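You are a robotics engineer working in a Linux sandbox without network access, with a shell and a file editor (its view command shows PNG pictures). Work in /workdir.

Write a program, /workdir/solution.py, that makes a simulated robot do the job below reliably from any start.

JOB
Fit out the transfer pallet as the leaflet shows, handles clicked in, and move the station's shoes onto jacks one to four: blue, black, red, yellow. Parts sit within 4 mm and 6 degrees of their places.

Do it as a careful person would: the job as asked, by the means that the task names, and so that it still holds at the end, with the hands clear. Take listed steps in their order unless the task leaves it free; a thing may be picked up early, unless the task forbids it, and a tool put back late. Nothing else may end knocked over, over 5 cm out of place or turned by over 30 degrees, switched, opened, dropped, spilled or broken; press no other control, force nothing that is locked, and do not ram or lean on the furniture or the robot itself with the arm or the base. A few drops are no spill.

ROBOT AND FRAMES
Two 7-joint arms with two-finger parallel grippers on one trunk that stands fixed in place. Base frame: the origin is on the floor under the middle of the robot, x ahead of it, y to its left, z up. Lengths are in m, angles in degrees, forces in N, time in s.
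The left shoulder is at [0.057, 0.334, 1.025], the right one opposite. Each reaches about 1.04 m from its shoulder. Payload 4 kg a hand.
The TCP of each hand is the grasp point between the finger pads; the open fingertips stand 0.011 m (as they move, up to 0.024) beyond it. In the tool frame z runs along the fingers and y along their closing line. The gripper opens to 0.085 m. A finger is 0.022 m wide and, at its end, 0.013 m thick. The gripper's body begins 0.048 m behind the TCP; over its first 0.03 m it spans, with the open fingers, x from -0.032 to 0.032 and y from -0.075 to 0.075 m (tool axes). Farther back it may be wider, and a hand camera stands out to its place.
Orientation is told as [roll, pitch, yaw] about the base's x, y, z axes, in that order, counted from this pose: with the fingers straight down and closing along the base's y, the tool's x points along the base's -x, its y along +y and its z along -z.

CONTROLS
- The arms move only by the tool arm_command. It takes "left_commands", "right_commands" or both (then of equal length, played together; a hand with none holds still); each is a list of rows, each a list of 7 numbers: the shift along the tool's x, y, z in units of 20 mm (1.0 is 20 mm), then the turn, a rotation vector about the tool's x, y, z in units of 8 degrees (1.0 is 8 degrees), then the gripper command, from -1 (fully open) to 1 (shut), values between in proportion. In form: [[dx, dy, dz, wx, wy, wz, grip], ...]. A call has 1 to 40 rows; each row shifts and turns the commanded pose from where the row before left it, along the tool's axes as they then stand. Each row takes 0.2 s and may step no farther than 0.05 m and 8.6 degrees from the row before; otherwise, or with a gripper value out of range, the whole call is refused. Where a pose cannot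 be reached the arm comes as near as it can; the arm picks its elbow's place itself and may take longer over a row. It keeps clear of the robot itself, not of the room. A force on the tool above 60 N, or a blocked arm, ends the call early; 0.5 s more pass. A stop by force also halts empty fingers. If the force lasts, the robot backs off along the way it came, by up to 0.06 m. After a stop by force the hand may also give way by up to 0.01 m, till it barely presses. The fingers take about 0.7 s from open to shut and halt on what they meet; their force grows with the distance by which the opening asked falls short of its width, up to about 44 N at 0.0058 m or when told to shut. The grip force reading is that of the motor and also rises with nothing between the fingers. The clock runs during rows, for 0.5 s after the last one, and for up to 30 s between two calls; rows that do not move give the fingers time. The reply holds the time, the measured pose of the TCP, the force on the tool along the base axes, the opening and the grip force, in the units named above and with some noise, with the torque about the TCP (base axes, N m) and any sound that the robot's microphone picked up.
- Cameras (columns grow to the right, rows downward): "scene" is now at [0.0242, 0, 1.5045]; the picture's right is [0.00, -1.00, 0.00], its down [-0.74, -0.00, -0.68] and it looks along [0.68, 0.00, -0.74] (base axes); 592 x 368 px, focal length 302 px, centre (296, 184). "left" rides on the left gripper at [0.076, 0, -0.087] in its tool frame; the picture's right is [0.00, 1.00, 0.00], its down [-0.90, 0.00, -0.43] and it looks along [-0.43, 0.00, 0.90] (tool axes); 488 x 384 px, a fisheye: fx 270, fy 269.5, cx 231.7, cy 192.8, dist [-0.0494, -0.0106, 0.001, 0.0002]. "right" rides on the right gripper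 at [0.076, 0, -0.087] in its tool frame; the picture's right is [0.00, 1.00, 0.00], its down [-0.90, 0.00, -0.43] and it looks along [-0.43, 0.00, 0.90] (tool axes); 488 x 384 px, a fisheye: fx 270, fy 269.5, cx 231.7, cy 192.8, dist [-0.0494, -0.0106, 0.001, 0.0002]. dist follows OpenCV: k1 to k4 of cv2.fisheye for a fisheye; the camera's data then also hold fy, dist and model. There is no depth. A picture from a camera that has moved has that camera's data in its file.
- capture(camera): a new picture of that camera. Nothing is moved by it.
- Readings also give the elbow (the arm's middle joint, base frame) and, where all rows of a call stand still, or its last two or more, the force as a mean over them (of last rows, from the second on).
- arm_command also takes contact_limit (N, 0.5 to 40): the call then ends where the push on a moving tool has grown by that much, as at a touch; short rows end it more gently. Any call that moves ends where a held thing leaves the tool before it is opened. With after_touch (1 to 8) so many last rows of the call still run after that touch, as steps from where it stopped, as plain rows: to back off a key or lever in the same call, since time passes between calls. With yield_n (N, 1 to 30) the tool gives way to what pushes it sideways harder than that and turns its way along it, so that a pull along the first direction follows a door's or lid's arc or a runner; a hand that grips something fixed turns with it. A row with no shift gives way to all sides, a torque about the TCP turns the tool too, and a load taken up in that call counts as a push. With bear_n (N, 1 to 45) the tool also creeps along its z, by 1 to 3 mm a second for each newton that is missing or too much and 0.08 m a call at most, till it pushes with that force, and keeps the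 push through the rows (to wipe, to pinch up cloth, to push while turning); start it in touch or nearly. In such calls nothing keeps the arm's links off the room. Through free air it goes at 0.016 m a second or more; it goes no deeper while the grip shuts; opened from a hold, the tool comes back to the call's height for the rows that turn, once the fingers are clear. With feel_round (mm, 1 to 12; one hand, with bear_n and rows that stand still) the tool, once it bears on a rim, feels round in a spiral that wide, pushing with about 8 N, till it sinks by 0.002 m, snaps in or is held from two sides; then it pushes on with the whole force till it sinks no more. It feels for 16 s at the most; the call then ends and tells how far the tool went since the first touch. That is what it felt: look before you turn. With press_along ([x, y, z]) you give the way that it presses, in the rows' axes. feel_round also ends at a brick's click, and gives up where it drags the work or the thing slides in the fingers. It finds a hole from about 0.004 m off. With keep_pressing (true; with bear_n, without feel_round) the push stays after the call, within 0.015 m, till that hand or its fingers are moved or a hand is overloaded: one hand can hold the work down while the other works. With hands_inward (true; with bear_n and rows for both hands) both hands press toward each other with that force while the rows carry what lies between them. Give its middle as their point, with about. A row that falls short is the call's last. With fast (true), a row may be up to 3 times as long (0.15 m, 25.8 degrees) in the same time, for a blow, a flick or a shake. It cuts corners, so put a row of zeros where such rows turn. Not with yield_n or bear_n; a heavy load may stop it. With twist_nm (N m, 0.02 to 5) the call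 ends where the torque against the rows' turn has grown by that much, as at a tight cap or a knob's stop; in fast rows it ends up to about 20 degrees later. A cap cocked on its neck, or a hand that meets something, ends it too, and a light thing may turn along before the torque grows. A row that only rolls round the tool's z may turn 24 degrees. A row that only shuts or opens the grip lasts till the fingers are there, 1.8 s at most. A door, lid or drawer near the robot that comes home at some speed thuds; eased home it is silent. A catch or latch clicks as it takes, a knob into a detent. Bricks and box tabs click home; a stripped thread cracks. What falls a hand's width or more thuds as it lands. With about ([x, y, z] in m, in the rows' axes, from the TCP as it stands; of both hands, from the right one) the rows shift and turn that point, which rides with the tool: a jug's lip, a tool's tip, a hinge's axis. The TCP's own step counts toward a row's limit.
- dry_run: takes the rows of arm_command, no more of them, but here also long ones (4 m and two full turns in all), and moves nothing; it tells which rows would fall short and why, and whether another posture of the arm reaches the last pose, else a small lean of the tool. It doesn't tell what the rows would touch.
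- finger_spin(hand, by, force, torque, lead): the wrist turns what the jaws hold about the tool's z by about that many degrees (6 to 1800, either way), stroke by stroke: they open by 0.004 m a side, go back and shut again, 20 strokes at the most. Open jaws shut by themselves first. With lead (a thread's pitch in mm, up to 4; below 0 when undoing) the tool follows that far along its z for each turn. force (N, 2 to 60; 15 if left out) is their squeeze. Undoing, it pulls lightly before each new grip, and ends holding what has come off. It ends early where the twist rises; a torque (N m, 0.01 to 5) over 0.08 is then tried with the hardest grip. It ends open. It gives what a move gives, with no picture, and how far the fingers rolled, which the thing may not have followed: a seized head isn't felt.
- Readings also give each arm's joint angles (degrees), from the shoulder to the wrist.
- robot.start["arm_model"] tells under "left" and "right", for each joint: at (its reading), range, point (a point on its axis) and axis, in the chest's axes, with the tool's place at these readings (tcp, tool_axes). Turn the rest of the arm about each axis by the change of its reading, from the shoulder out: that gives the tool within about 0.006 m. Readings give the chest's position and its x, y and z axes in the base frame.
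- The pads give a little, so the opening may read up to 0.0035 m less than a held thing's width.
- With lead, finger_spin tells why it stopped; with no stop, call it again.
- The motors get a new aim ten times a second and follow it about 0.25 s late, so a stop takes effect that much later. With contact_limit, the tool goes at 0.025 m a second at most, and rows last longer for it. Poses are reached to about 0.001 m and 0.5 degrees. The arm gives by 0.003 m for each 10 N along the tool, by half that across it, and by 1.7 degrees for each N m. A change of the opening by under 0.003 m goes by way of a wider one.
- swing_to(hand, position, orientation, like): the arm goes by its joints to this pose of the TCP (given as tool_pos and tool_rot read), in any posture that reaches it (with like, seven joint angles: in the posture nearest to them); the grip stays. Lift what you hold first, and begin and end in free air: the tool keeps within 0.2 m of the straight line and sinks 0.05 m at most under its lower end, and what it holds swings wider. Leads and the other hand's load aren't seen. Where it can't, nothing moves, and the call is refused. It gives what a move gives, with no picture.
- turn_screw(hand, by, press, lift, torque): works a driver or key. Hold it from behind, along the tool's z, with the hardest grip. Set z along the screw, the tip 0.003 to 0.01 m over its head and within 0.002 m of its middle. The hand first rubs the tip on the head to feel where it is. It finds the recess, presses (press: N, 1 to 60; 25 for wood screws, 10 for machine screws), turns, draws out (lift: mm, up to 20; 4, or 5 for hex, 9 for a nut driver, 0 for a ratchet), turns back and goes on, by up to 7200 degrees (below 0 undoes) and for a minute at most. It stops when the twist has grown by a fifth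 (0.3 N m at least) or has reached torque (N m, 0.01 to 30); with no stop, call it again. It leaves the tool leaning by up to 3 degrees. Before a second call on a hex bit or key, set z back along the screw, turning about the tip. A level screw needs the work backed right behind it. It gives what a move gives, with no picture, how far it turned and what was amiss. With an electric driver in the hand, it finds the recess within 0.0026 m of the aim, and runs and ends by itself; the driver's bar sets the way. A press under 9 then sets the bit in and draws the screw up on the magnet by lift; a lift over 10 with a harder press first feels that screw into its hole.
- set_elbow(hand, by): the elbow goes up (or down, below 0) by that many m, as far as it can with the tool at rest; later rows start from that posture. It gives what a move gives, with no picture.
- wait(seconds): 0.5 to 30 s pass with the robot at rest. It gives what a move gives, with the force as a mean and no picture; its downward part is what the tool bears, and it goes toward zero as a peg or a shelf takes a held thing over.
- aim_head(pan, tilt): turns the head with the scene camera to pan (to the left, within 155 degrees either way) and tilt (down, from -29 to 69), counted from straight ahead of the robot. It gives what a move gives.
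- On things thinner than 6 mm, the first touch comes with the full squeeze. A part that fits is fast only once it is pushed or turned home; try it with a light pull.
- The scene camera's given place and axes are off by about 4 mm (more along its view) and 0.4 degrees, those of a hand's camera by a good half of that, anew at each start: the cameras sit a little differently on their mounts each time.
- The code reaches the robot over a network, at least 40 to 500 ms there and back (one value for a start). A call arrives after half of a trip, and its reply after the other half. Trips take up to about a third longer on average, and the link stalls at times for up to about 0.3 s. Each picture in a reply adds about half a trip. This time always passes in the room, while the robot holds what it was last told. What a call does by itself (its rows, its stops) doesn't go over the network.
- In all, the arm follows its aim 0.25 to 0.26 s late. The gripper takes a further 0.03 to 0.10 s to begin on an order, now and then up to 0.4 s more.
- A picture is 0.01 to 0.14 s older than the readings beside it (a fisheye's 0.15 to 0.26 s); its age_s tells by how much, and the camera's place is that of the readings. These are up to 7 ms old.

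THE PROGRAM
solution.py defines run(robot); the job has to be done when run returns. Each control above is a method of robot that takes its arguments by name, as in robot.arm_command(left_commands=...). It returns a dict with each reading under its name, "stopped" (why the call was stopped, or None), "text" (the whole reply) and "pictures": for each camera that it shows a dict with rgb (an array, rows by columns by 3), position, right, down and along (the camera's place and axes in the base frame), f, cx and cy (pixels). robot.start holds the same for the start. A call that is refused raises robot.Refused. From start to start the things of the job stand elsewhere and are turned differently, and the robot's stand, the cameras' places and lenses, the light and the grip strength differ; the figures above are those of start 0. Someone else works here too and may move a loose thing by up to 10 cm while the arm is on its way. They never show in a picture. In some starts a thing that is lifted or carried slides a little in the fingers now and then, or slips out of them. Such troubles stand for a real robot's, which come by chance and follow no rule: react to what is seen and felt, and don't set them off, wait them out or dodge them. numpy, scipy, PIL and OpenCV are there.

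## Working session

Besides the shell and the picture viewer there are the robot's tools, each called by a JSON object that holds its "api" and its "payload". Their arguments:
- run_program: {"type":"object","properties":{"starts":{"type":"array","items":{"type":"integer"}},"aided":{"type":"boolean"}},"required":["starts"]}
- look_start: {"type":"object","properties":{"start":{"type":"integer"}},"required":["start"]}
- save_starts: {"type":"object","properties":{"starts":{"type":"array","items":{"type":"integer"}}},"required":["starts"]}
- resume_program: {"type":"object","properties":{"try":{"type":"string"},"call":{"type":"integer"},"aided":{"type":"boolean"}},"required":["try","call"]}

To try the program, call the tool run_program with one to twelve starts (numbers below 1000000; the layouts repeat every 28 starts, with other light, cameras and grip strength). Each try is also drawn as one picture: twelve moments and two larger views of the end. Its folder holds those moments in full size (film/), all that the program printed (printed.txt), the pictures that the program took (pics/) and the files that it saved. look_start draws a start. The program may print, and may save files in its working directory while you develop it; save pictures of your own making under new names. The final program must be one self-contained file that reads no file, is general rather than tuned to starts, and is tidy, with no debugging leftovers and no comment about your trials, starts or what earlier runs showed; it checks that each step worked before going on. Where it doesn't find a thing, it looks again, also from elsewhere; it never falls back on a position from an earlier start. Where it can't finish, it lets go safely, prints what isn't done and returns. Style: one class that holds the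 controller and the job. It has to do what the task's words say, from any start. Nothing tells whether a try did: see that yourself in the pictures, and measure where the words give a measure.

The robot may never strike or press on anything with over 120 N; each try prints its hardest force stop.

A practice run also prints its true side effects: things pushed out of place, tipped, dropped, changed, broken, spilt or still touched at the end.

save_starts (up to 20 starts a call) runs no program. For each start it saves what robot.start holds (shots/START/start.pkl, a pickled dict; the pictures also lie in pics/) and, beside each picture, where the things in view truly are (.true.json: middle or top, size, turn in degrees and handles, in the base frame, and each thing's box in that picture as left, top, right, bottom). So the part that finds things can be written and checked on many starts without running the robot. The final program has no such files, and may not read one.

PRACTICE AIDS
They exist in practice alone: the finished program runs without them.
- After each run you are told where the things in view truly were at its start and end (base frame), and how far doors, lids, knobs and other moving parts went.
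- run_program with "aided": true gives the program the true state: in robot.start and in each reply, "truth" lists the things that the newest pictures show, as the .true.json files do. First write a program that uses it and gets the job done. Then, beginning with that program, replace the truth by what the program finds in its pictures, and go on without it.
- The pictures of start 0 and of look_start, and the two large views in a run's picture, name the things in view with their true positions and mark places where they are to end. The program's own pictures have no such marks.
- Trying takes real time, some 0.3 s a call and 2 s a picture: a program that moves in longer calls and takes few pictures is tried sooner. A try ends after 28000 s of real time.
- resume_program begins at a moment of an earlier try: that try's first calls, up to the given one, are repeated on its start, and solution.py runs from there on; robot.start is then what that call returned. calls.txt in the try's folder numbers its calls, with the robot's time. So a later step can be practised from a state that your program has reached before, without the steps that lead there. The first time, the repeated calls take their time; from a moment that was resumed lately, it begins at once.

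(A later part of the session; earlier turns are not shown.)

View /workdir/view/a.png

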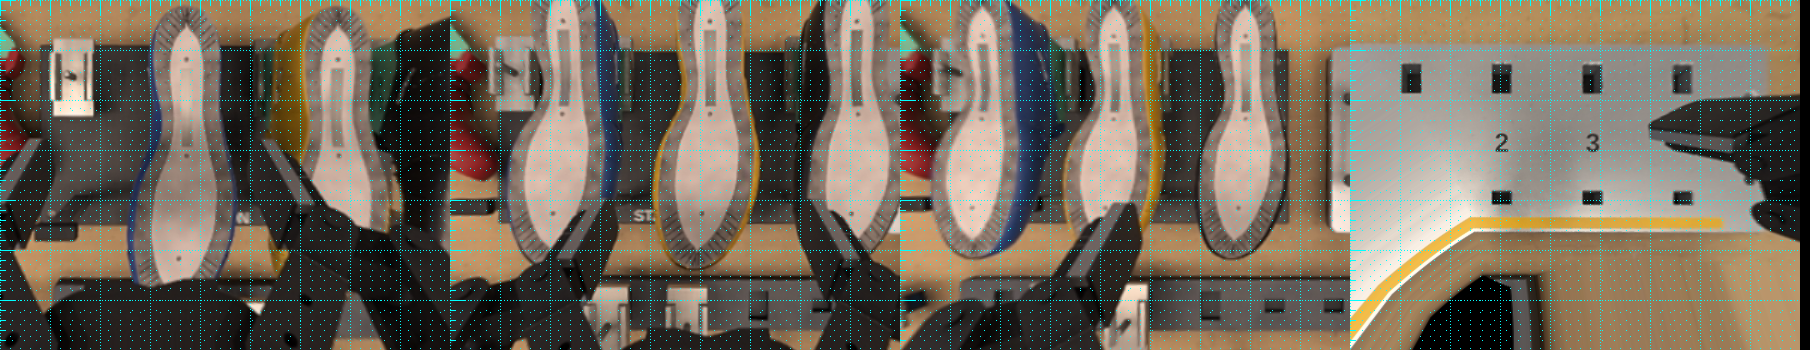

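```bash
cd /workdir; ls; ls src dev runs; wc -l src/* dev/*; cat src/10_geometry.py
```

```text
dev
pics
runs
shots
solution.py
src
start0
view
dev:
common.py
draw.py
e1.py
e2.py
e3.py
e4.py
fitshoe.py
geo.py
hull.py
hullviews.pkl
lib0.py
mount0_left.pkl
mount0_right.pkl
shoe0.py
shoe_table.txt
show.py
t1.py
t2.py
t3.py
t4.py
t5.py

runs:
002_start1
004_start0
005_start0
006_start0
007_start0

src:
10_geometry.py
20_models.py
30_vision.py
     184 src/10_geometry.py
      97 src/20_models.py
     129 src/30_vision.py
      11 dev/common.py
      31 dev/draw.py
      28 dev/e1.py
      11 dev/e2.py
      63 dev/e3.py
      79 dev/e4.py
      48 dev/fitshoe.py
      30 dev/geo.py
      39 dev/hull.py
   10068 dev/hullviews.pkl
      71 dev/lib0.py
       0 dev/mount0_left.pkl
       0 dev/mount0_right.pkl
      23 dev/shoe0.py
      18 dev/shoe_table.txt
      17 dev/show.py
      13 dev/t1.py
      53 dev/t2.py
      12 dev/t3.py
      17 dev/t4.py
      31 dev/t5.py
   11073 total
"""Fits out the shoe transfer pallet: handles, jack posts, toe rests, then the four shoes.

Every thing has a small mesh. It is found by colour in the hand cameras' pictures and placed exactly by
fitting the mesh's edges. A part goes to its place in one hand, or from hand to hand where one arm
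cannot do both ends of the move. Poses are 4 x 4 matrices in metres; meshes are drawn in millimetres.
"""
from functools import lru_cache
from itertools import product
from types import SimpleNamespace

import cv2
import numpy as np
from scipy.spatial import ConvexHull
from scipy.spatial.transform import Rotation

MM = 0.001
UP = np.array([0.0, 0.0, 1.0])


# ---------------------------------------------------------------- poses

def pose(position=(0, 0, 0), rotation=None):
    matrix = np.eye(4)
    matrix[:3, 3] = position
    if rotation is not None:
        matrix[:3, :3] = rotation
    return matrix


def turn(axes, *degrees):
    return Rotation.from_euler(axes, degrees if len(axes) > 1 else degrees[0], degrees=True).as_matrix()


def spin(vector):
    return Rotation.from_rotvec(vector).as_matrix()


def spin_of(rotation):
    return Rotation.from_matrix(rotation).as_rotvec()


def inverse(frame):
    return pose(-frame[:3, :3].T @ frame[:3, 3], frame[:3, :3].T)


def carry(frame, points):
    return np.asarray(points) @ frame[:3, :3].T + frame[:3, 3]


def shifted(frame, by):
    return pose(frame[:3, 3] + by, frame[:3, :3])


def backed(tool, distance):
    return shifted(tool, -distance * tool[:3, 2])


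def unit(vectors):
    return vectors / (np.linalg.norm(vectors, axis=-1, keepdims=True) + 1e-12)


def apart(a, b):
    """Distance (m) and angle (degrees) between two poses."""
    return np.linalg.norm(a[:3, 3] - b[:3, 3]), np.degrees(np.linalg.norm(spin_of(a[:3, :3].T @ b[:3, :3])))


def pointing(tilt, azimuth=0.0, twist=0.0):
    """Tool axes tilted from straight down toward the azimuth; with no twist the camera is on top."""
    return turn('ZY', azimuth, -tilt) @ np.diag([1.0, -1.0, -1.0]) @ turn('z', twist)


# ---------------------------------------------------------------- meshes

def loft(rings, paint):
    """Closed solid through rings of points; paint is one colour or one for each patch between the rings."""
    rings = np.asarray(rings, float)
    count, around = rings.shape[:2]
    paint = np.broadcast_to(paint, (count - 1, around))
    faces = []
    for i, k in product(range(count - 1), range(around)):
        a, b, c, d = rings[i, k], rings[i, (k + 1) % around], rings[i + 1, (k + 1) % around], rings[i + 1, k]
        faces += [((a, b, c), paint[i, k]), ((a, c, d), paint[i, k])]
    for k in range(around):
        faces.append(((rings[0].mean(0), rings[0, (k + 1) % around], rings[0, k]), paint[0, k]))
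        faces.append(((rings[-1].mean(0), rings[-1, k], rings[-1, (k + 1) % around]), paint[-1, k]))
    outward = sum(np.linalg.det(corners) for corners, _ in faces) > 0
    return [(corners if outward else corners[::-1], colour) for corners, colour in faces]


def rectangle(length, width, x=0.0, y=0.0):
    return np.array([(-1, -1), (1, -1), (1, 1), (-1, 1)]) * (length / 2, width / 2) + (x, y)


def circle(diameter, x=0.0, y=0.0):
    angles = np.arange(12) * np.pi / 6
    return np.c_[np.cos(angles), np.sin(angles)] * diameter * 0.508 + (x, y)


def level(outline, z):
    return np.c_[outline, np.full(len(outline), z)]


def prism(outline, bottom, top, paint):
    return loft([level(outline, bottom), level(outline, top)], paint)


def mark(outline, z, paint):
    """A flat patch that faces up."""
    ring = level(outline, z)
    return [((ring.mean(0), ring[k - 1], ring[k]), paint) for k in range(len(ring))]


def mesh(*solids, grain=4.0):
    """Triangles, points along their edges and points spread over the surface, all in metres."""
    faces = [face for solid in solids for face in solid]
    corners = np.array([face[0] for face in faces])
    normals = np.cross(corners[:, 1] - corners[:, 0], corners[:, 2] - corners[:, 0])
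    areas = np.linalg.norm(normals, axis=1) / 2
    real = areas > 1e-3
    corners, normals, areas = corners[real], unit(normals[real]), areas[real]
    paints = np.array([face[1] for face in faces])[real]
    shared = {}
    for face, k in product(range(len(corners)), range(3)):
        ends = sorted(tuple(end) for end in corners[face, [k - 1, k]].round(3))
        shared.setdefault(tuple(ends), []).append(face)
    points, tangents, sides, sharp = [], [], [], []
    for (a, b), pair in shared.items():
        first, second = pair[0], pair[-1]
        facing = normals[first] @ normals[second]
        marked = first == second or paints[first] != paints[second] or facing < 0.6
        if marked or facing < 0.99999:
            step = np.subtract(b, a)
            count = max(1, round(np.linalg.norm(step) / (0.6 * grain)))
            points += [a + step * (i + 0.5) / count for i in range(count)]
            tangents += [unit(step)] * count
            sides += [(first, second)] * count
            sharp += [marked] * count
    chance = np.random.default_rng(0)
    owner = np.searchsorted(np.cumsum(areas), np.arange(0.5, areas.sum() / grain ** 2) * grain ** 2)
    skin = np.einsum('nk,nkd->nd', chance.dirichlet((1, 1, 1), len(owner)), corners[owner])
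    vertices = np.unique(corners.reshape(-1, 3).round(3), axis=0)
    return SimpleNamespace(
        corners=corners * MM, normals=normals, paints=paints, vertices=vertices * MM,
        middle=(vertices.min(0) + vertices.max(0)) / 2 * MM, radius=np.linalg.norm(np.ptp(vertices, axis=0)) / 2 * MM,
        edge=np.array(points) * MM, tangents=np.array(tangents), sides=np.array(sides), sharp=np.array(sharp),
        skin=skin * MM, owner=owner)


def hidden(eye, points, corners, slack=0.0012):
    """Which points lie behind a triangle as seen from the eye."""
    a, b, c = (corners - eye).transpose(1, 0, 2)
    volume = np.einsum('ij,ij->i', a, np.cross(b, c))
    a, b, c, volume = (value[volume < 0] for value in (a, b, c, volume))
    rays = points - eye
    rays = rays - slack * unit(rays)
    u, v, w = (rays @ (np.cross(p, q) / volume[:, None]).T for p, q in ((b, c), (c, a), (a, b)))
    return ((u > 0) & (v > 0) & (w > 0) & (u + v + w > 1)).any(axis=1)


# ---------------------------------------------------------------- cameras

def project(view, points):
    """Pixels of base-frame points; the view's frame has x to the right, y down and z along the sight."""
    local = (np.asarray(points) - view.frame[:3, 3]) @ view.frame[:3, :3]
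    radial = np.hypot(local[..., 0], local[..., 1]) + 1e-12
    angle = np.minimum(np.arctan2(radial, local[..., 2]), 1.4)
    if view.lens is None:
        bent = np.tan(angle)
    else:
        bent = angle * np.polyval([*view.lens[::-1], 1.0], angle * angle)
    return local[..., :2] * (bent / radial)[..., None] * view.focal + view.centre


def in_picture(view, pixels, border=3):
    rows, columns = view.image.shape[:2]
    inside = ((pixels >= border) & (pixels <= (columns - 1 - border, rows - 1 - border))).all(axis=-1)
    if view.lens is not None:
        inside &= np.linalg.norm((pixels - view.centre) / view.focal, axis=-1) < 0.9
    return inside


def sample(image, pixels):
    """Interpolated values of an image at an array of pixels with two leading axes."""
    return cv2.remap(image, pixels.astype(np.float32), None, cv2.INTER_LINEAR, borderMode=cv2.BORDER_REPLICATE)
```

```bash
cd /workdir; cat src/20_models.py; cat src/30_vision.py; cat dev/shoe_table.txt
```

```text
# ---------------------------------------------------------------- the things

BAYS = (132, 44, -44, -132)             # y of jacks one to four on the pallet and on the station
POST_X, REST_X, HANDLE_Y, LEG_X = 58, -58, 197, 40
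PALLET_HEIGHT, SOCKET_DEPTH, PLATE_TOP = 24, 14, 49
SHOE_ORDER = ('blue', 'black', 'red', 'yellow')

# A lasted shoe, sole up, from toe to heel, with its origin at the thimble's mouth. For each section: x, then
# (y, z) of the insole's edge, the feather edge, the widest place, the flank, the collar and the top's edge on
# one side, and y of the same six on the other side.
SHOE_SECTIONS = np.array([
@@SHOE@@])


def shoe_mesh(colour, mirrored=False, sections=SHOE_SECTIONS):
    rings = []
    for x, *rest in sections:
        outer, heights, inner = rest[:12:2], rest[1:12:2], rest[12:]
        ring = list(zip(inner[::-1], heights[::-1])) + list(zip(outer, heights))
        rings.append([(x, -y if mirrored else y, z) for y, z in ring])
    crown = ['mint' if x > -47 else colour for x in sections[:-1, 0]]
    sole = ['white' if -140 < x < 20 else 'grey' for x in sections[:-1, 0]]
    paint = [[top, colour, colour, colour, 'grey', middle, 'grey', colour, colour, colour, top, top]
             for top, middle in zip(crown, sole)]
    thimble = [(corners[::-1], black) for corners, black in mark(circle(7.5), -0.1, 'black')]
    return mesh(loft(rings, paint), thimble, grain=5.0)


def post_solids(x=0.0, y=0.0, z=0.0):
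    """A jack post; the origin of each small part is the middle of its foot."""
    solids = [prism(rectangle(28, 19, x, y), z, z + 40, 'blue'), prism(rectangle(68, 36, x, y), z + 40, z + 49, 'steel'),
              loft([level(circle(across, x, y), z + up) for across, up in ((6, 49), (6, 65), (3, 67))], 'steel')]
    for side in (-1, 1):
        solids.append(loft([level(rectangle(41, 7.4, x, y + side * 14.2), z + 49.05),
                            level(rectangle(41, 3.4, x, y + side * 16.2), z + 56)], 'steel'))
    return solids


def rest_solids(x=0.0, y=0.0, z=0.0, paint='green', height=97):
    return [prism(rectangle(12, 18, x, y), z, z + height - 8, paint),
            prism(rectangle(12, 30, x, y), z + height - 8, z + height, 'black')]


def handle_solids():
    bar = [level(rectangle(96 - 2 * cut, 14 - 2 * cut), z) for cut, z in ((1.5, 46), (0, 47.5), (0, 59.5), (1.5, 61))]
    return [loft(bar, 'orange')] + [prism(circle(10, x), 0, 46, 'grey') for x in (-LEG_X, LEG_X)]


def pallet_solids():
    """Its origin is the middle of its top."""
    holes = [rectangle(29, 20, POST_X, y) for y in BAYS] + [rectangle(13, 19, REST_X, y) for y in BAYS]
    holes += [circle(11, x, y) for x in (-LEG_X, LEG_X) for y in (-HANDLE_Y, HANDLE_Y)]
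    return [prism(rectangle(184, 430), -PALLET_HEIGHT, 0, 'steel'), mark(rectangle(12, 360, -80), 0.05, 'yellow'),
            *(mark(hole, 0.05, 'black') for hole in holes)]


# ---------------------------------------------------------------- the hands

CAMERA = pose((0.076, 0.0, -0.087), turn('YZ', -25.5, 90))
WIDEST = 0.085


def fingertip(width):
    """How far the fingertips stand beyond the TCP at an opening."""
    return (np.sqrt(57.1 ** 2 - (width / MM / 2 - 5) ** 2) - 32) * MM


@lru_cache(maxsize=None)
def hand_blocks(opening):
    """The hand at an opening (whole mm) as boxes in the tool frame: their frames and half sizes, pads first."""
    half, tip = opening / 2, fingertip(opening * MM) / MM
    joint = np.array([half + 7.8, tip - 44.7])
    knuckle, root, drive = joint + (17.9, -6.3), np.array([12.7, -76.7]), np.array([30.6, -83.2])
    swing = np.arctan2(37.6, 43.0) - np.arctan2(*(joint - root))
    elbow = drive + turn('z', np.degrees(swing))[:2, :2] @ (31.5, -3.8)
    bars = [((half + 3.5, tip - 34), (half + 3.5, tip - 3.5), 3.5, 11), ((half + 8.5, tip - 8), (half + 15, tip - 38), 4.5, 7.5),
            (joint, knuckle, 6, 8), (root, joint, 6.5, 19.5), (elbow, elbow + (6, 47), 7, 14), (drive, elbow, 7, 9)]
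    blocks = []
    for (start, end, thick, wide), side in product(bars, (1, -1)):
        start, end = np.multiply(start, (side, 1)), np.multiply(end, (side, 1))
        lean = -np.degrees(np.arctan2(*(end - start)))
        blocks.append((pose(np.r_[0, (start + end) / 2] * MM, turn('x', lean)),
                       (wide, thick, np.linalg.norm(end - start) / 2 + thick)))
    blocks += [(pose((0, 0, -0.075)), (30, 36, 16)), (pose((0, 0, -0.118)), (39, 41, 27)),
               (pose((0, 0, -0.240)), (47, 47, 95)), (pose((0.056, 0, -0.152)), (19, 48, 17)),
               (CAMERA @ pose((0, 0, -0.017)), (20, 20, 16)), (pose((0.052, 0, -0.116)), (22, 14, 12))]
    return np.array([frame for frame, _ in blocks]), np.array([size for _, size in blocks]) * MM


@lru_cache(maxsize=None)
def hand_mesh(opening):
    solids = []
    for frame, half in zip(*hand_blocks(opening)):
        rings = [carry(frame, level(rectangle(*2 * half[:2]), z)) / MM for z in (-half[2], half[2])]
        solids.append(loft(rings, 'black'))
    return mesh(*solids, grain=8.0)

# ---------------------------------------------------------------- seeing

def ramp(value, low, high):
    return np.clip((value - low) / (high - low), 0, 1)


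def colour_maps(image):
    """For each paint, how much each pixel looks like it (0 to 1)."""
    hue, saturation, value = cv2.split(cv2.cvtColor(cv2.GaussianBlur(image, (0, 0), 0.7) / 255, cv2.COLOR_RGB2HSV))

    def near(centre, full, none):
        return ramp(np.abs((hue - centre + 180) % 360 - 180), none, full)

    lit = ramp(value, 0.06, 0.14)
    pale = ramp(saturation, 0.42, 0.30)
    return {
        'red': near(355, 12, 20) * ramp(saturation, 0.40, 0.58) * lit,
        'orange': near(19, 8, 13) * ramp(saturation, 0.60, 0.72) * ramp(value, 0.25, 0.4),
        'yellow': near(42, 8, 14) * ramp(saturation, 0.62, 0.74) * lit,
        'green': near(125, 30, 45) * ramp(saturation, 0.30, 0.45) * lit,
        'mint': near(140, 30, 45) * ramp(saturation, 0.12, 0.25) * lit,
        'blue': near(222, 20, 35) * ramp(saturation, 0.32, 0.50) * ramp(value, 0.03, 0.08),
        'black': ramp(value, 0.36, 0.22),
        'steel': pale * ramp(value, 0.22, 0.38),
        'grey': pale * ramp(value, 0.15, 0.30),
        'white': pale * ramp(value, 0.30, 0.50)}


def edge_matches(view, shape, frame, screen, reach):
    """Pairs the visible edges of a mesh with edges in the picture that lie within reach pixels across them."""
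    eye = carry(inverse(frame), view.frame[:3, 3])
    facing = (np.einsum('ij,ij->i', shape.normals, eye - shape.corners[:, 0]) > 0)[shape.sides]
    index = np.flatnonzero((facing[:, 0] != facing[:, 1]) | (shape.sharp & facing[:, 0]))
    points = carry(frame, shape.edge[index])
    keep = in_picture(view, project(view, points), reach + 3)
    keep[keep] = ~hidden(view.frame[:3, 3], points[keep], np.concatenate([carry(frame, shape.corners), screen]))
    index, points, facing = index[keep], points[keep], facing[index[keep]]
    if not len(index):
        return None
    near = np.where(facing[:, 0], shape.sides[index, 0], shape.sides[index, 1])
    far = shape.sides[index].sum(axis=1) - near
    pixels = project(view, points)
    along = project(view, points + MM * shape.tangents[index] @ frame[:3, :3].T) - pixels
    normals = unit(along[:, ::-1] * (1, -1))
    inward = project(view, points + 0.05 * (carry(frame, shape.corners[near].mean(axis=1)) - points)) - pixels
    normals *= -np.sign(np.einsum('ij,ij->i', normals, inward) + 1e-12)[:, None]
    offsets = np.arange(-reach - 2, reach + 2.1, 0.5)
    line = pixels[:, None] + offsets[:, None] * normals[:, None]
    profile = sum(sample(view.image, line + side * unit(along)[:, None]) for side in (-1, 0, 1)) / 3
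    strength = np.linalg.norm(profile[:, 2:] - profile[:, :-2], axis=2)[:, 3:-3]
    inner, outer = np.zeros((2, *line.shape[:2]))
    for paint in set(shape.paints[near]) | set(shape.paints[far]):
        likeness = sample(view.colours[paint], line)
        inner[shape.paints[near] == paint] = likeness[shape.paints[near] == paint]
        outer[shape.paints[far] == paint] = likeness[shape.paints[far] == paint]
    beyond = np.where((facing.all(axis=1) & (near != far))[:, None], outer[:, 8:], 1 - inner[:, 8:])
    likely = (0.1 + 0.9 * inner[:, :-8]) * (0.4 + 0.6 * beyond)
    offsets = offsets[4:-4]
    merit = np.sqrt(strength) * likely * np.exp(-0.5 * (offsets / (0.9 * reach)) ** 2)
    merit[:, 1:-1] *= (strength[:, 1:-1] >= strength[:, :-2]) & (strength[:, 1:-1] >= strength[:, 2:])
    best, row = 1 + merit[:, 1:-1].argmax(axis=1), np.arange(len(index))
    before, peak, after = (strength[row, best + k] for k in (-1, 0, 1))
    miss = offsets[best] + np.clip(0.25 * (after - before) / (2 * peak - before - after + 1e-6), -0.25, 0.25)
    weight = ramp(peak, 3, 14) * likely[row, best] * (merit[row, best] > 0)
    slope = np.stack([((project(view, points + 0.1 * MM * axis) - pixels) * normals).sum(axis=1) for axis in np.eye(3)], 1)
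    return SimpleNamespace(index=index, points=points, slope=slope / (0.1 * MM), miss=miss, weight=weight,
                           length=np.minimum(np.linalg.norm(along, axis=1) * np.linalg.norm(points - view.frame[:3, 3], axis=1) / view.focal[0] / MM, 1))


def robust(found, reach):
    """Least-squares weights of edge matches that discount the far ones."""
    return found.weight * found.length / (1 + (found.miss / max(0.5, 0.35 * reach)) ** 2) ** 1.5


def nudged(frame, twist, axes):
    """The frame shifted along and turned about the given axes."""
    return axes @ pose(twist[:3], spin(twist[3:])) @ inverse(axes) @ frame


def twist_rows(found, axes):
    local = found.slope @ axes[:3, :3]
    return np.c_[local, np.cross(carry(inverse(axes), found.points), local)]


def leeway(*values):
    """Expected errors: three shifts in mm and three turns in degrees."""
    return np.r_[np.multiply(values[:3], MM), np.radians(values[3:])]


def fit(views, shape, start, errors, axes=None, reaches=(8, 6, 4, 3, 2, 2)):
    """Moves a mesh onto its edges in the views. Returns the pose and the share of its edges that agree."""
    axes = pose(carry(start, shape.middle)) if axes is None else axes
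    frame, twist, agreeing = start, np.zeros(6), 0.0
    for reach in reaches:
        matches = [edge_matches(view, shape, frame, view.screen, reach) for view in views]
        matches = [found for found in matches if found]
        if not matches:
            return frame, 0.0
        normal, gradient = np.diag(errors ** -2.0), -twist / errors ** 2
        for found in matches:
            rows, weight = twist_rows(found, shifted(axes, axes[:3, :3] @ twist[:3])), robust(found, reach)
            normal, gradient = normal + rows.T * weight @ rows, gradient + rows.T * weight @ found.miss
        twist = twist + np.linalg.solve(normal, gradient)
        frame = nudged(start, twist, axes)
        agreeing = (sum((found.length * np.sqrt(found.weight) * (np.abs(found.miss) < 1.2)).sum() for found in matches)
                    / (5 + sum(found.length.sum() for found in matches)))
    return frame, agreeing


def calibrate(views, shape, start):
    """Fits a level mesh and the hand camera's mounting together. Returns the mesh's pose and the camera's error."""
    errors = np.r_[leeway(30, 30, 10, 0.02, 0.02, 5), leeway(2.5, 2.5, 2.5, 0.3, 0.3, 0.3),
                   np.tile(leeway(0.4, 0.4, 0.4, 0.04, 0.04, 0.04), len(views))]
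    axes, state = pose(start[:3, 3]), np.zeros(len(errors))
    for reach in (14, 10, 7, 5, 3, 2, 2, 2):
        normal, gradient = np.diag(errors ** -2.0), -state / errors ** 2
        for i, view in enumerate(views):
            own = slice(12 + 6 * i, 18 + 6 * i)
            trial = SimpleNamespace(**vars(view))
            trial.frame = nudged(view.frame, state[6:12] + state[own], view.frame)
            found = edge_matches(trial, shape, nudged(start, state[:6], axes), view.screen, reach)
            if found:
                rows, weight = np.zeros((len(found.miss), len(errors))), robust(found, reach)
                rows[:, :6] = twist_rows(found, axes)
                rows[:, 6:12] = rows[:, own] = -twist_rows(found, trial.frame)
                normal, gradient = normal + rows.T * weight @ rows, gradient + rows.T * weight @ found.miss
        state = state + np.linalg.solve(normal, gradient)
    return nudged(start, state[:6], axes), pose(state[6:9], spin(state[9:12]))
    [-146.5, 7.3, 74.5, 9, 74, 10, 68, 10, 63, 9.5, 60, 8.5, 58.5, 6.7, 5, 4, 4, 4.5, 5.5],
    [-144, 7.3, 77, 16, 75.5, 17, 69, 16.5, 62, 14, 57, 11, 55, 6.7, -2, -3, -2.5, 0, 3],
    [-138, 6.8, 79.5, 21.5, 77.5, 23.5, 70, 22.5, 61, 17.5, 54, 12.5, 52, 6.2, -8.5, -10.5, -9.5, -4.5, 0.5],
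    [-130, 13, 82.2, 26, 80, 28, 71, 26, 61, 20, 53, 13, 50, -1, -14, -16, -14, -8, -1],
    [-118, 18, 85, 30, 82.5, 32, 73, 29, 61, 22, 52, 13, 48.5, -8, -20, -22, -19, -12, -3],
    [-104, 20.5, 87, 31.5, 84.5, 34, 74, 30.5, 61, 22.5, 52, 12.5, 47.5, -13.5, -24.5, -27, -23.5, -15.5, -5.5],
    [-90, 20.5, 87.6, 31.5, 85, 33.5, 74, 30, 60, 21, 50, 11, 45.5, -16.5, -27.5, -29.5, -26, -17, -7],
    [-76, 18, 87, 29, 84.5, 31, 73, 27, 57, 19, 46, 10, 39, -16, -27, -29, -25, -17, -8],
    [-62, 13, 85.6, 24, 83.5, 26.5, 71, 23, 52, 16, 34, 9, 23, -13, -24, -26.5, -23, -16, -9],
    [-52, 9.5, 84.2, 19.5, 82.5, 22.5, 70, 20, 48, 13.5, 22, 10.5, 4, -10.5, -20.5, -23.5, -21, -14.5, -11.5],
    [-44, 8, 83.3, 18, 82, 21, 69, 19, 47, 12.5, 19, 9.5, 0.5, -9, -19, -22, -20, -13.5, -10.5],
    [-30, 8.5, 82.8, 18, 81.5, 20.5, 69, 19, 48, 13.5, 25, 9.7, 0, -8.5, -18, -20.5, -19, -13.5, -9.7],
    [-15, 9, 83.3, 19, 82, 21, 69, 20, 52, 14.5, 34, 9.7, 0, -9, -19, -21, -20, -14.5, -9.7],
    [0, 9.5, 83.8, 19.5, 82.5, 22, 69, 21, 55, 16.5, 42, 9.7, 0, -9.5, -19.5, -22, -21, -16.5, -9.7],
    [10, 8.5, 83.8, 19, 82.5, 21.5, 69, 20.5, 55, 16.5, 44, 9.5, 0, -8.5, -19, -21.5, -20.5, -16.5, -9.5],
    [18, 5.5, 83.8, 17, 82.5, 19, 69, 18, 54, 15, 41, 9, 0, -5.5, -17, -19, -18, -15, -9],
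    [25, 0.3, 84, 13, 82.5, 15, 69, 14, 52, 11.5, 37, 5, 0, -0.3, -13, -15, -14, -11.5, -5],
    [30, 0.3, 83.5, 8, 82.5, 9.5, 69, 9, 51, 7, 35, 2, 22, -0.3, -8, -9.5, -9, -7, -2],
    [33, 0.3, 82, 2, 81, 2.5, 69, 2.5, 50, 2, 36, 1, 34, -0.3, -2, -2.5, -2.5, -2, -1]
```

```bash
cd /workdir; cat dev/common.py dev/draw.py dev/lib0.py dev/hull.py dev/fitshoe.py
```

```text
import sys,glob,pickle,os,json,time
def text(f):
    s=open(f).read()
    if '@@SHOE@@' in s: s=s.replace('@@SHOE@@',open('/workdir/dev/shoe_table.txt').read().rstrip())
    return s
def srcs(*names):
    g=sys._getframe(1).f_globals
    for f in sorted(glob.glob('/workdir/src/*.py')):
        if not names or any(n in f for n in names): exec(compile(text(f),f,'exec'),g)
    exec(compile(open('/workdir/dev/draw.py').read(),'draw.py','exec'),g)
def load(f): return pickle.load(open(f,'rb'))
np.set_printoptions(precision=2,suppress=True,linewidth=200)
def draw(v,shape,frame,screen=np.zeros((0,3,3)),k=3,reach=3,full=False,im=None):
    m=edge_matches(v,shape,frame,screen,reach)
    px=project(v,carry(frame,shape.vertices)); lo=np.maximum(px.min(0)-12,0).astype(int); hi=np.maximum((px.max(0)+12).astype(int),lo+4)
    lo=np.minimum(lo,np.array(v.image.shape[1::-1])-4)
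    if full: lo=np.zeros(2,int); hi=np.array([9999,9999])
    if im is None: im=cv2.resize(np.clip(v.image,0,255).astype(np.uint8)[lo[1]:hi[1],lo[0]:hi[0]],None,fx=k,fy=k,interpolation=cv2.INTER_CUBIC)
    if m:
        for p,w in zip(project(v,m.points),m.weight):
            cv2.circle(im,tuple(((p-lo+0.5)*k-0.5).round().astype(int)),1 if k>1.2 else 0,(0,255,255) if w>0.3 else (255,0,255),-1)
    return im
def sheet(ims,W=1800):
    rows=[[]]
    for i in ims:
        i=i[:,:W]
        if sum(a.shape[1] for a in rows[-1])+i.shape[1]>W: rows.append([])
        rows[-1].append(i)
    out=[]
    for r in rows:
        h=max(a.shape[0] for a in r); a=np.hstack([np.pad(a,((0,h-a.shape[0]),(0,0),(0,0))) for a in r]); out.append(np.pad(a,((0,0),(0,W-a.shape[1]),(0,0))))
    return np.vstack(out)
def save(im,n='a'): cv2.imwrite('/workdir/view/%s.png'%n,im[...,::-1])
def oldview(f,h,mount=np.eye(4)):
    p=load(f); rd=p['readings']; cam=pose(p['position'],np.array([p['right'],p['down'],p['along']]).T)
    u,_,vt=np.linalg.svd(cam[:3,:3]); cam[:3,:3]=u@vt
    tool=cam@inverse(CAMERA); tool[:3,3]=(tool[:3,3]+p['cmd'][0]+rd[h+'_tool_pos'])/3
    im=p['rgb'].astype(np.float32)
    v=SimpleNamespace(frame=tool@CAMERA@mount,tool=tool,focal=np.array([p['f'],p['fy']]),centre=np.array([p['cx'],p['cy']]),lens=p['dist'],image=im,colours=colour_maps(im),rd=rd,hand=h)
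    v.hands={a:(tool if a==h else pose(rd[a+'_tool_pos'],turn('xyz',*rd[a+'_tool_rot'])@np.diag([-1.,1,-1])),round(rd[a+'_gripper_width']*1000)) for a in ('left','right')}
    v.screen=np.concatenate([carry(t,hand_mesh(w).corners[:16*15 if a==h else None]) for a,(t,w) in v.hands.items()])
    v.range=lambda P:np.linalg.norm(P-v.frame[:3,3],axis=1); return v
import pickle, time
import numpy as np
from scipy.spatial.transform import Rotation as Rot
R0 = np.diag([-1.0, 1.0, -1.0])
def ori(roll=0, pitch=0, yaw=0):
    return Rot.from_euler('xyz', [roll, pitch, yaw], degrees=True).as_matrix() @ R0
def rpy(R):
    return Rot.from_matrix(R @ R0).as_euler('xyz', degrees=True)
class X:
    def __init__(s, robot):
        s.r = robot; s.last = robot.start; s.n = 0
        s.cmd = {h: s.pose(h) for h in ('left', 'right')}
        s.grip = {'left': -1.0, 'right': -1.0}
    def pose(s, h):
        return np.array(s.last[h + '_tool_pos']), ori(*s.last[h + '_tool_rot'])
    def rows(s, h, p, R, step=0.045, ang=8.0, grip=None, frm=None):
        p0, Ra = frm or s.cmd[h]
        rv = Rot.from_matrix(Ra.T @ R).as_rotvec()
        n = int(max(1, np.ceil(np.linalg.norm(p - p0) / step), np.ceil(np.degrees(np.linalg.norm(rv)) / ang)))
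        g = s.grip[h] if grip is None else grip
        out = []
        for i in range(n):
            Ri = Ra @ Rot.from_rotvec(rv * i / n).as_matrix()
            out.append(list(Ri.T @ (p - p0) / n / 0.02) + list(np.degrees(rv) / n / 8) + [g])
        return [[float(v) for v in r] for r in out]
    def move(s, h, p, R=None, step=0.045, ang=8.0, grip=None, show=True, **kw):
        p = np.array(p, float); R = s.cmd[h][1] if R is None else R
        rows = s.rows(h, p, R, step, ang, grip)
        if grip is not None: s.grip[h] = grip
        for i in range(0, len(rows), 40):
            s.last = s.r.arm_command(**{h + '_commands': rows[i:i + 40]}, **kw)
            if s.last['stopped']: break
        s.cmd[h] = (p, R)
        if s.last['stopped'] or kw: s.cmd[h] = s.pose(h)
        if show: s.say(h, p)
        return s.last
    def say(s, h, p=None):
        L = s.last; f = lambda v, k=1, d=1: ' '.join('%.*f' % (d, k * u) for u in v)
        extra = [l for l in L['text'].split('\n') if not l.startswith(('t:', 'left_', 'right_', 'chest', 'head', 'left joints', 'right joints', 'stops so'))]
        print(h[0].upper(), L['t'], '' if p is None else 'aim ' + f(p, 1000, 0), 'at', f(L[h + '_tool_pos'], 1000), 'F', f(L[h + '_wrist_force'], 1, 0), 'w%.1f' % (1000 * L[h + '_gripper_width']), *extra)
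    def snap(s, cam, name):
        rep = s.r.capture(camera=cam)
        pic = dict(rep['pictures'][cam]); pic['truth'] = rep.get('truth')
        pic['readings'] = {k: v for k, v in rep.items() if k not in ('pictures', 'truth')}
        pickle.dump(pic, open(name + '.pkl', 'wb'))
        return pic
def aim(tilt, azim=0.0, spin=0.0):
    """tool tilted outward toward azim, camera on top at spin 0"""
    return Rot.from_euler('ZYZ', [azim, -tilt, 0], degrees=True).as_matrix() @ np.diag([1.0, -1, -1]) @ Rot.from_euler('z', spin, degrees=True).as_matrix()
def snap2(x, h, name, wait=0.5):
    x.last = x.r.wait(seconds=wait)
    rep = x.r.capture(camera=h)
    pic = dict(rep['pictures'][h]); pic['truth'] = rep.get('truth')
    pic['readings'] = {k: v for k, v in x.last.items() if k not in ('pictures', 'truth')}
    pic['cmd'] = x.cmd.get(h)
    pickle.dump(pic, open(name + '.pkl', 'wb'))
def flip(x):
    x.move('left', [0.45, 0.40, 1.1], ori(0, 0, 90), show=False); x.move('left', [0.55, 0.40, 1.05], aim(30))
    x.move('right', [0.45, -0.35, 1.1], ori(0, 0, -90), show=False); x.move('right', [0.55, -0.35, 1.05], aim(30))
LOG = open('log.txt', 'w')
def print(*a):
    LOG.write(' '.join(str(v) for v in a) + '\n'); LOG.flush()
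def gripval(w): return float(np.clip(1 - 2 * w / 0.085, -1, 1))
def setgrip(x, h, g):
    x.grip[h] = g
    x.last = x.r.arm_command(**{h + '_commands': [[0, 0, 0, 0, 0, 0, g]] * 2}); x.say(h)
def lookpose(target, R, dist, off=0):
    a = np.radians(25.5 - off)
    return np.array(target) - dist * R @ [-np.sin(a), 0, np.cos(a)] - R @ [0.076, 0, -0.087]
def things(x, name):
    return [t for t in x.r.start['truth'] if name in t['name']]
import sys,glob; sys.path.insert(0,'dev')
from geo import *
import os; os.chdir('/tmp'); from lib0 import aim,ori; os.chdir('/workdir')
from builtins import print
np.set_printoptions(precision=4,suppress=True,linewidth=170)
R='runs/007_start0/'
a=np.arctan2(0.4305,0.9026)
M=np.array([[0,1,0],[-np.cos(a),0,-np.sin(a)],[-np.sin(a),0,np.cos(a)]])
def fix(p,h,v):
    q=dict(p); A=axes(p); Rc=A.T@M; pc=p['position']-Rc@[0.076,0,-0.087]
    pos=(pc+p['cmd'][0]+np.array(p['readings'][h+'_tool_pos']))/3+Rc@[0.076,0,-0.087]
    q['position']=pos+v[:3]@A
    q['right'],q['down'],q['along']=Rot.from_rotvec(v[3:6]).as_matrix()@A
    return q
VR=np.r_[0.00292,0.00056,-0.00088,np.radians([0.04,-0.34,-0.22])]
views=[]
O=np.array([0.818,0.193,0.7845])
for k in range(21):
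    p=fix(load(R+'hull%02d.pkl'%k),'right',VR); pl,Rl=load(R+'hullcmd%02d.pkl'%k)
    pl=(pl+np.array(p['readings']['left_tool_pos']))/2; Rl=ori(*p['readings']['left_tool_rot'])
    Rs=Rl@aim(30).T; ps=pl+Rs@(O-[0.8128,0.193,0.8553])
    q=dict(p); q['position']=Rs.T@(p['position']-ps)
    q['right'],q['down'],q['along']=axes(p)@Rs
    views.append(q)
pickle.dump(views,open('dev/hullviews.pkl','wb'))
def grid(o,res,step=0.01):
    o=o.copy(); n=int(round(step/res))
    for i in range(0,o.shape[1],n): o[:8 if (i//n)%5 else 16,i]=(0,255,255); o[::8,i]=(0,255,255)
    for i in range(0,o.shape[0],n): o[i,:8 if (i//n)%5 else 16]=(0,255,255); o[i,::8]=(0,255,255)
    return o
if __name__=='__main__':
    res=0.00025
    for k,v in enumerate(views): print(k,v['position'])
    A=grid(plane_img(views[0],[-0.16,0,0.10],[res,0,0],[0,0,-res],840,440),res)
    B=grid(plane_img(views[18],[-0.16,0,0.10],[res,0,0],[0,0,-res],840,440),res)
    C=grid(plane_img(views[6],[-0.16,0.04,0.0],[res,0,0],[0,-res,0],840,320),res)
    s=load(R+'sole01.pkl')
    D=grid(plane_img(s,O+[-0.16,0.04,0.085],[res,0,0],[0,-res,0],840,320),res)
    cv2.imwrite('view/a.png',np.vstack([np.hstack([A,B]),np.hstack([C,D])])[...,::-1])
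import sys; sys.path.insert(0,'dev')
from common import *
srcs('10_','30_')
np.set_printoptions(precision=1,suppress=True,linewidth=200)
from shoe0 import S
import hull as H, geo
from builtins import print
def mkview(p):
    im=p['rgb'].astype(np.float32)
    v=SimpleNamespace(frame=pose(p['position'],geo.axes(p).T),focal=np.array([p['f'],p['fy']]),centre=np.array([p['cx'],p['cy']]),lens=p['dist'],image=im,colours=colour_maps(im))
    v.range=lambda P:np.linalg.norm(P-v.frame[:3,3],axis=1); return v
def rings_of(S):
    out=[]
    for x,yc,zs,wi,wf,zf,wm,zm,wk,zk,wc,zc,wt,zt in S:
        side=[(wi,zs-0.15*(zs-zf)*min(1,wi/8)),(wf,zf),(wm,zm),(wk,zk),(wc,zc),(wt,zt)]
        pts=[(-w,z) for w,z in side[::-1]]+side
        out.append([(x,yc*(1 if x<-80 else min(1,z/50))+w,z) for w,z in pts])
    return np.array(out)
def paints_of(S,col):
    P=[]
    for x in S[:-1,0]:
        m='mint' if x>-47 else col
        P.append([m,col,col,col,'grey','white','grey',col,col,col,m,m])
    return P
def shoe(S,col): return mesh(loft(rings_of(S),paints_of(S,col)),[(c[::-1],p) for c,p in mark(circle(7.5),-0.1,'black')])
def draw(v,shape,frame,screen=np.zeros((0,3,3)),k=3,reach=3):
    m=edge_matches(v,shape,frame,screen,reach)
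    px=project(v,carry(frame,shape.vertices)); lo=np.maximum(px.min(0)-10,0).astype(int); hi=(px.max(0)+10).astype(int)
    im=cv2.resize(np.clip(v.image,0,255).astype(np.uint8)[lo[1]:hi[1],lo[0]:hi[0]],None,fx=k,fy=k,interpolation=cv2.INTER_CUBIC)
    for p,w in zip(project(v,m.points),m.weight):
        cv2.circle(im,tuple(((p-lo+0.5)*k-0.5).round().astype(int)),1,(0,255,255) if w>0.3 else (255,0,255),-1)
    return im
def sheet(ims,W=1800):
    rows=[[]]
    for i in ims:
        if sum(a.shape[1] for a in rows[-1])+i.shape[1]>W: rows.append([])
        rows[-1].append(i)
    out=[]
    for r in rows:
        h=max(a.shape[0] for a in r); a=np.hstack([np.pad(a,((0,h-a.shape[0]),(0,0),(0,0))) for a in r]); out.append(np.pad(a,((0,0),(0,W-a.shape[1]),(0,0))))
    return np.vstack(out)
V=[mkview(p) for p in H.views]
SV=[]
for k in range(9):
    p=H.fix(load(H.R+'sole%02d.pkl'%k),'left',np.zeros(6)); p['position']=p['position']-H.O; SV.append(mkview(p))
if __name__=='__main__':
    sh=shoe(S,'yellow')
    cv2.imwrite('view/a.png',sheet([draw(v,sh,np.eye(4),k=2) for v in [V[i] for i in (0,2,4,6,10,15,16,20)]+[SV[i] for i in (1,4,5,6,8)]],1500)[...,::-1])
```

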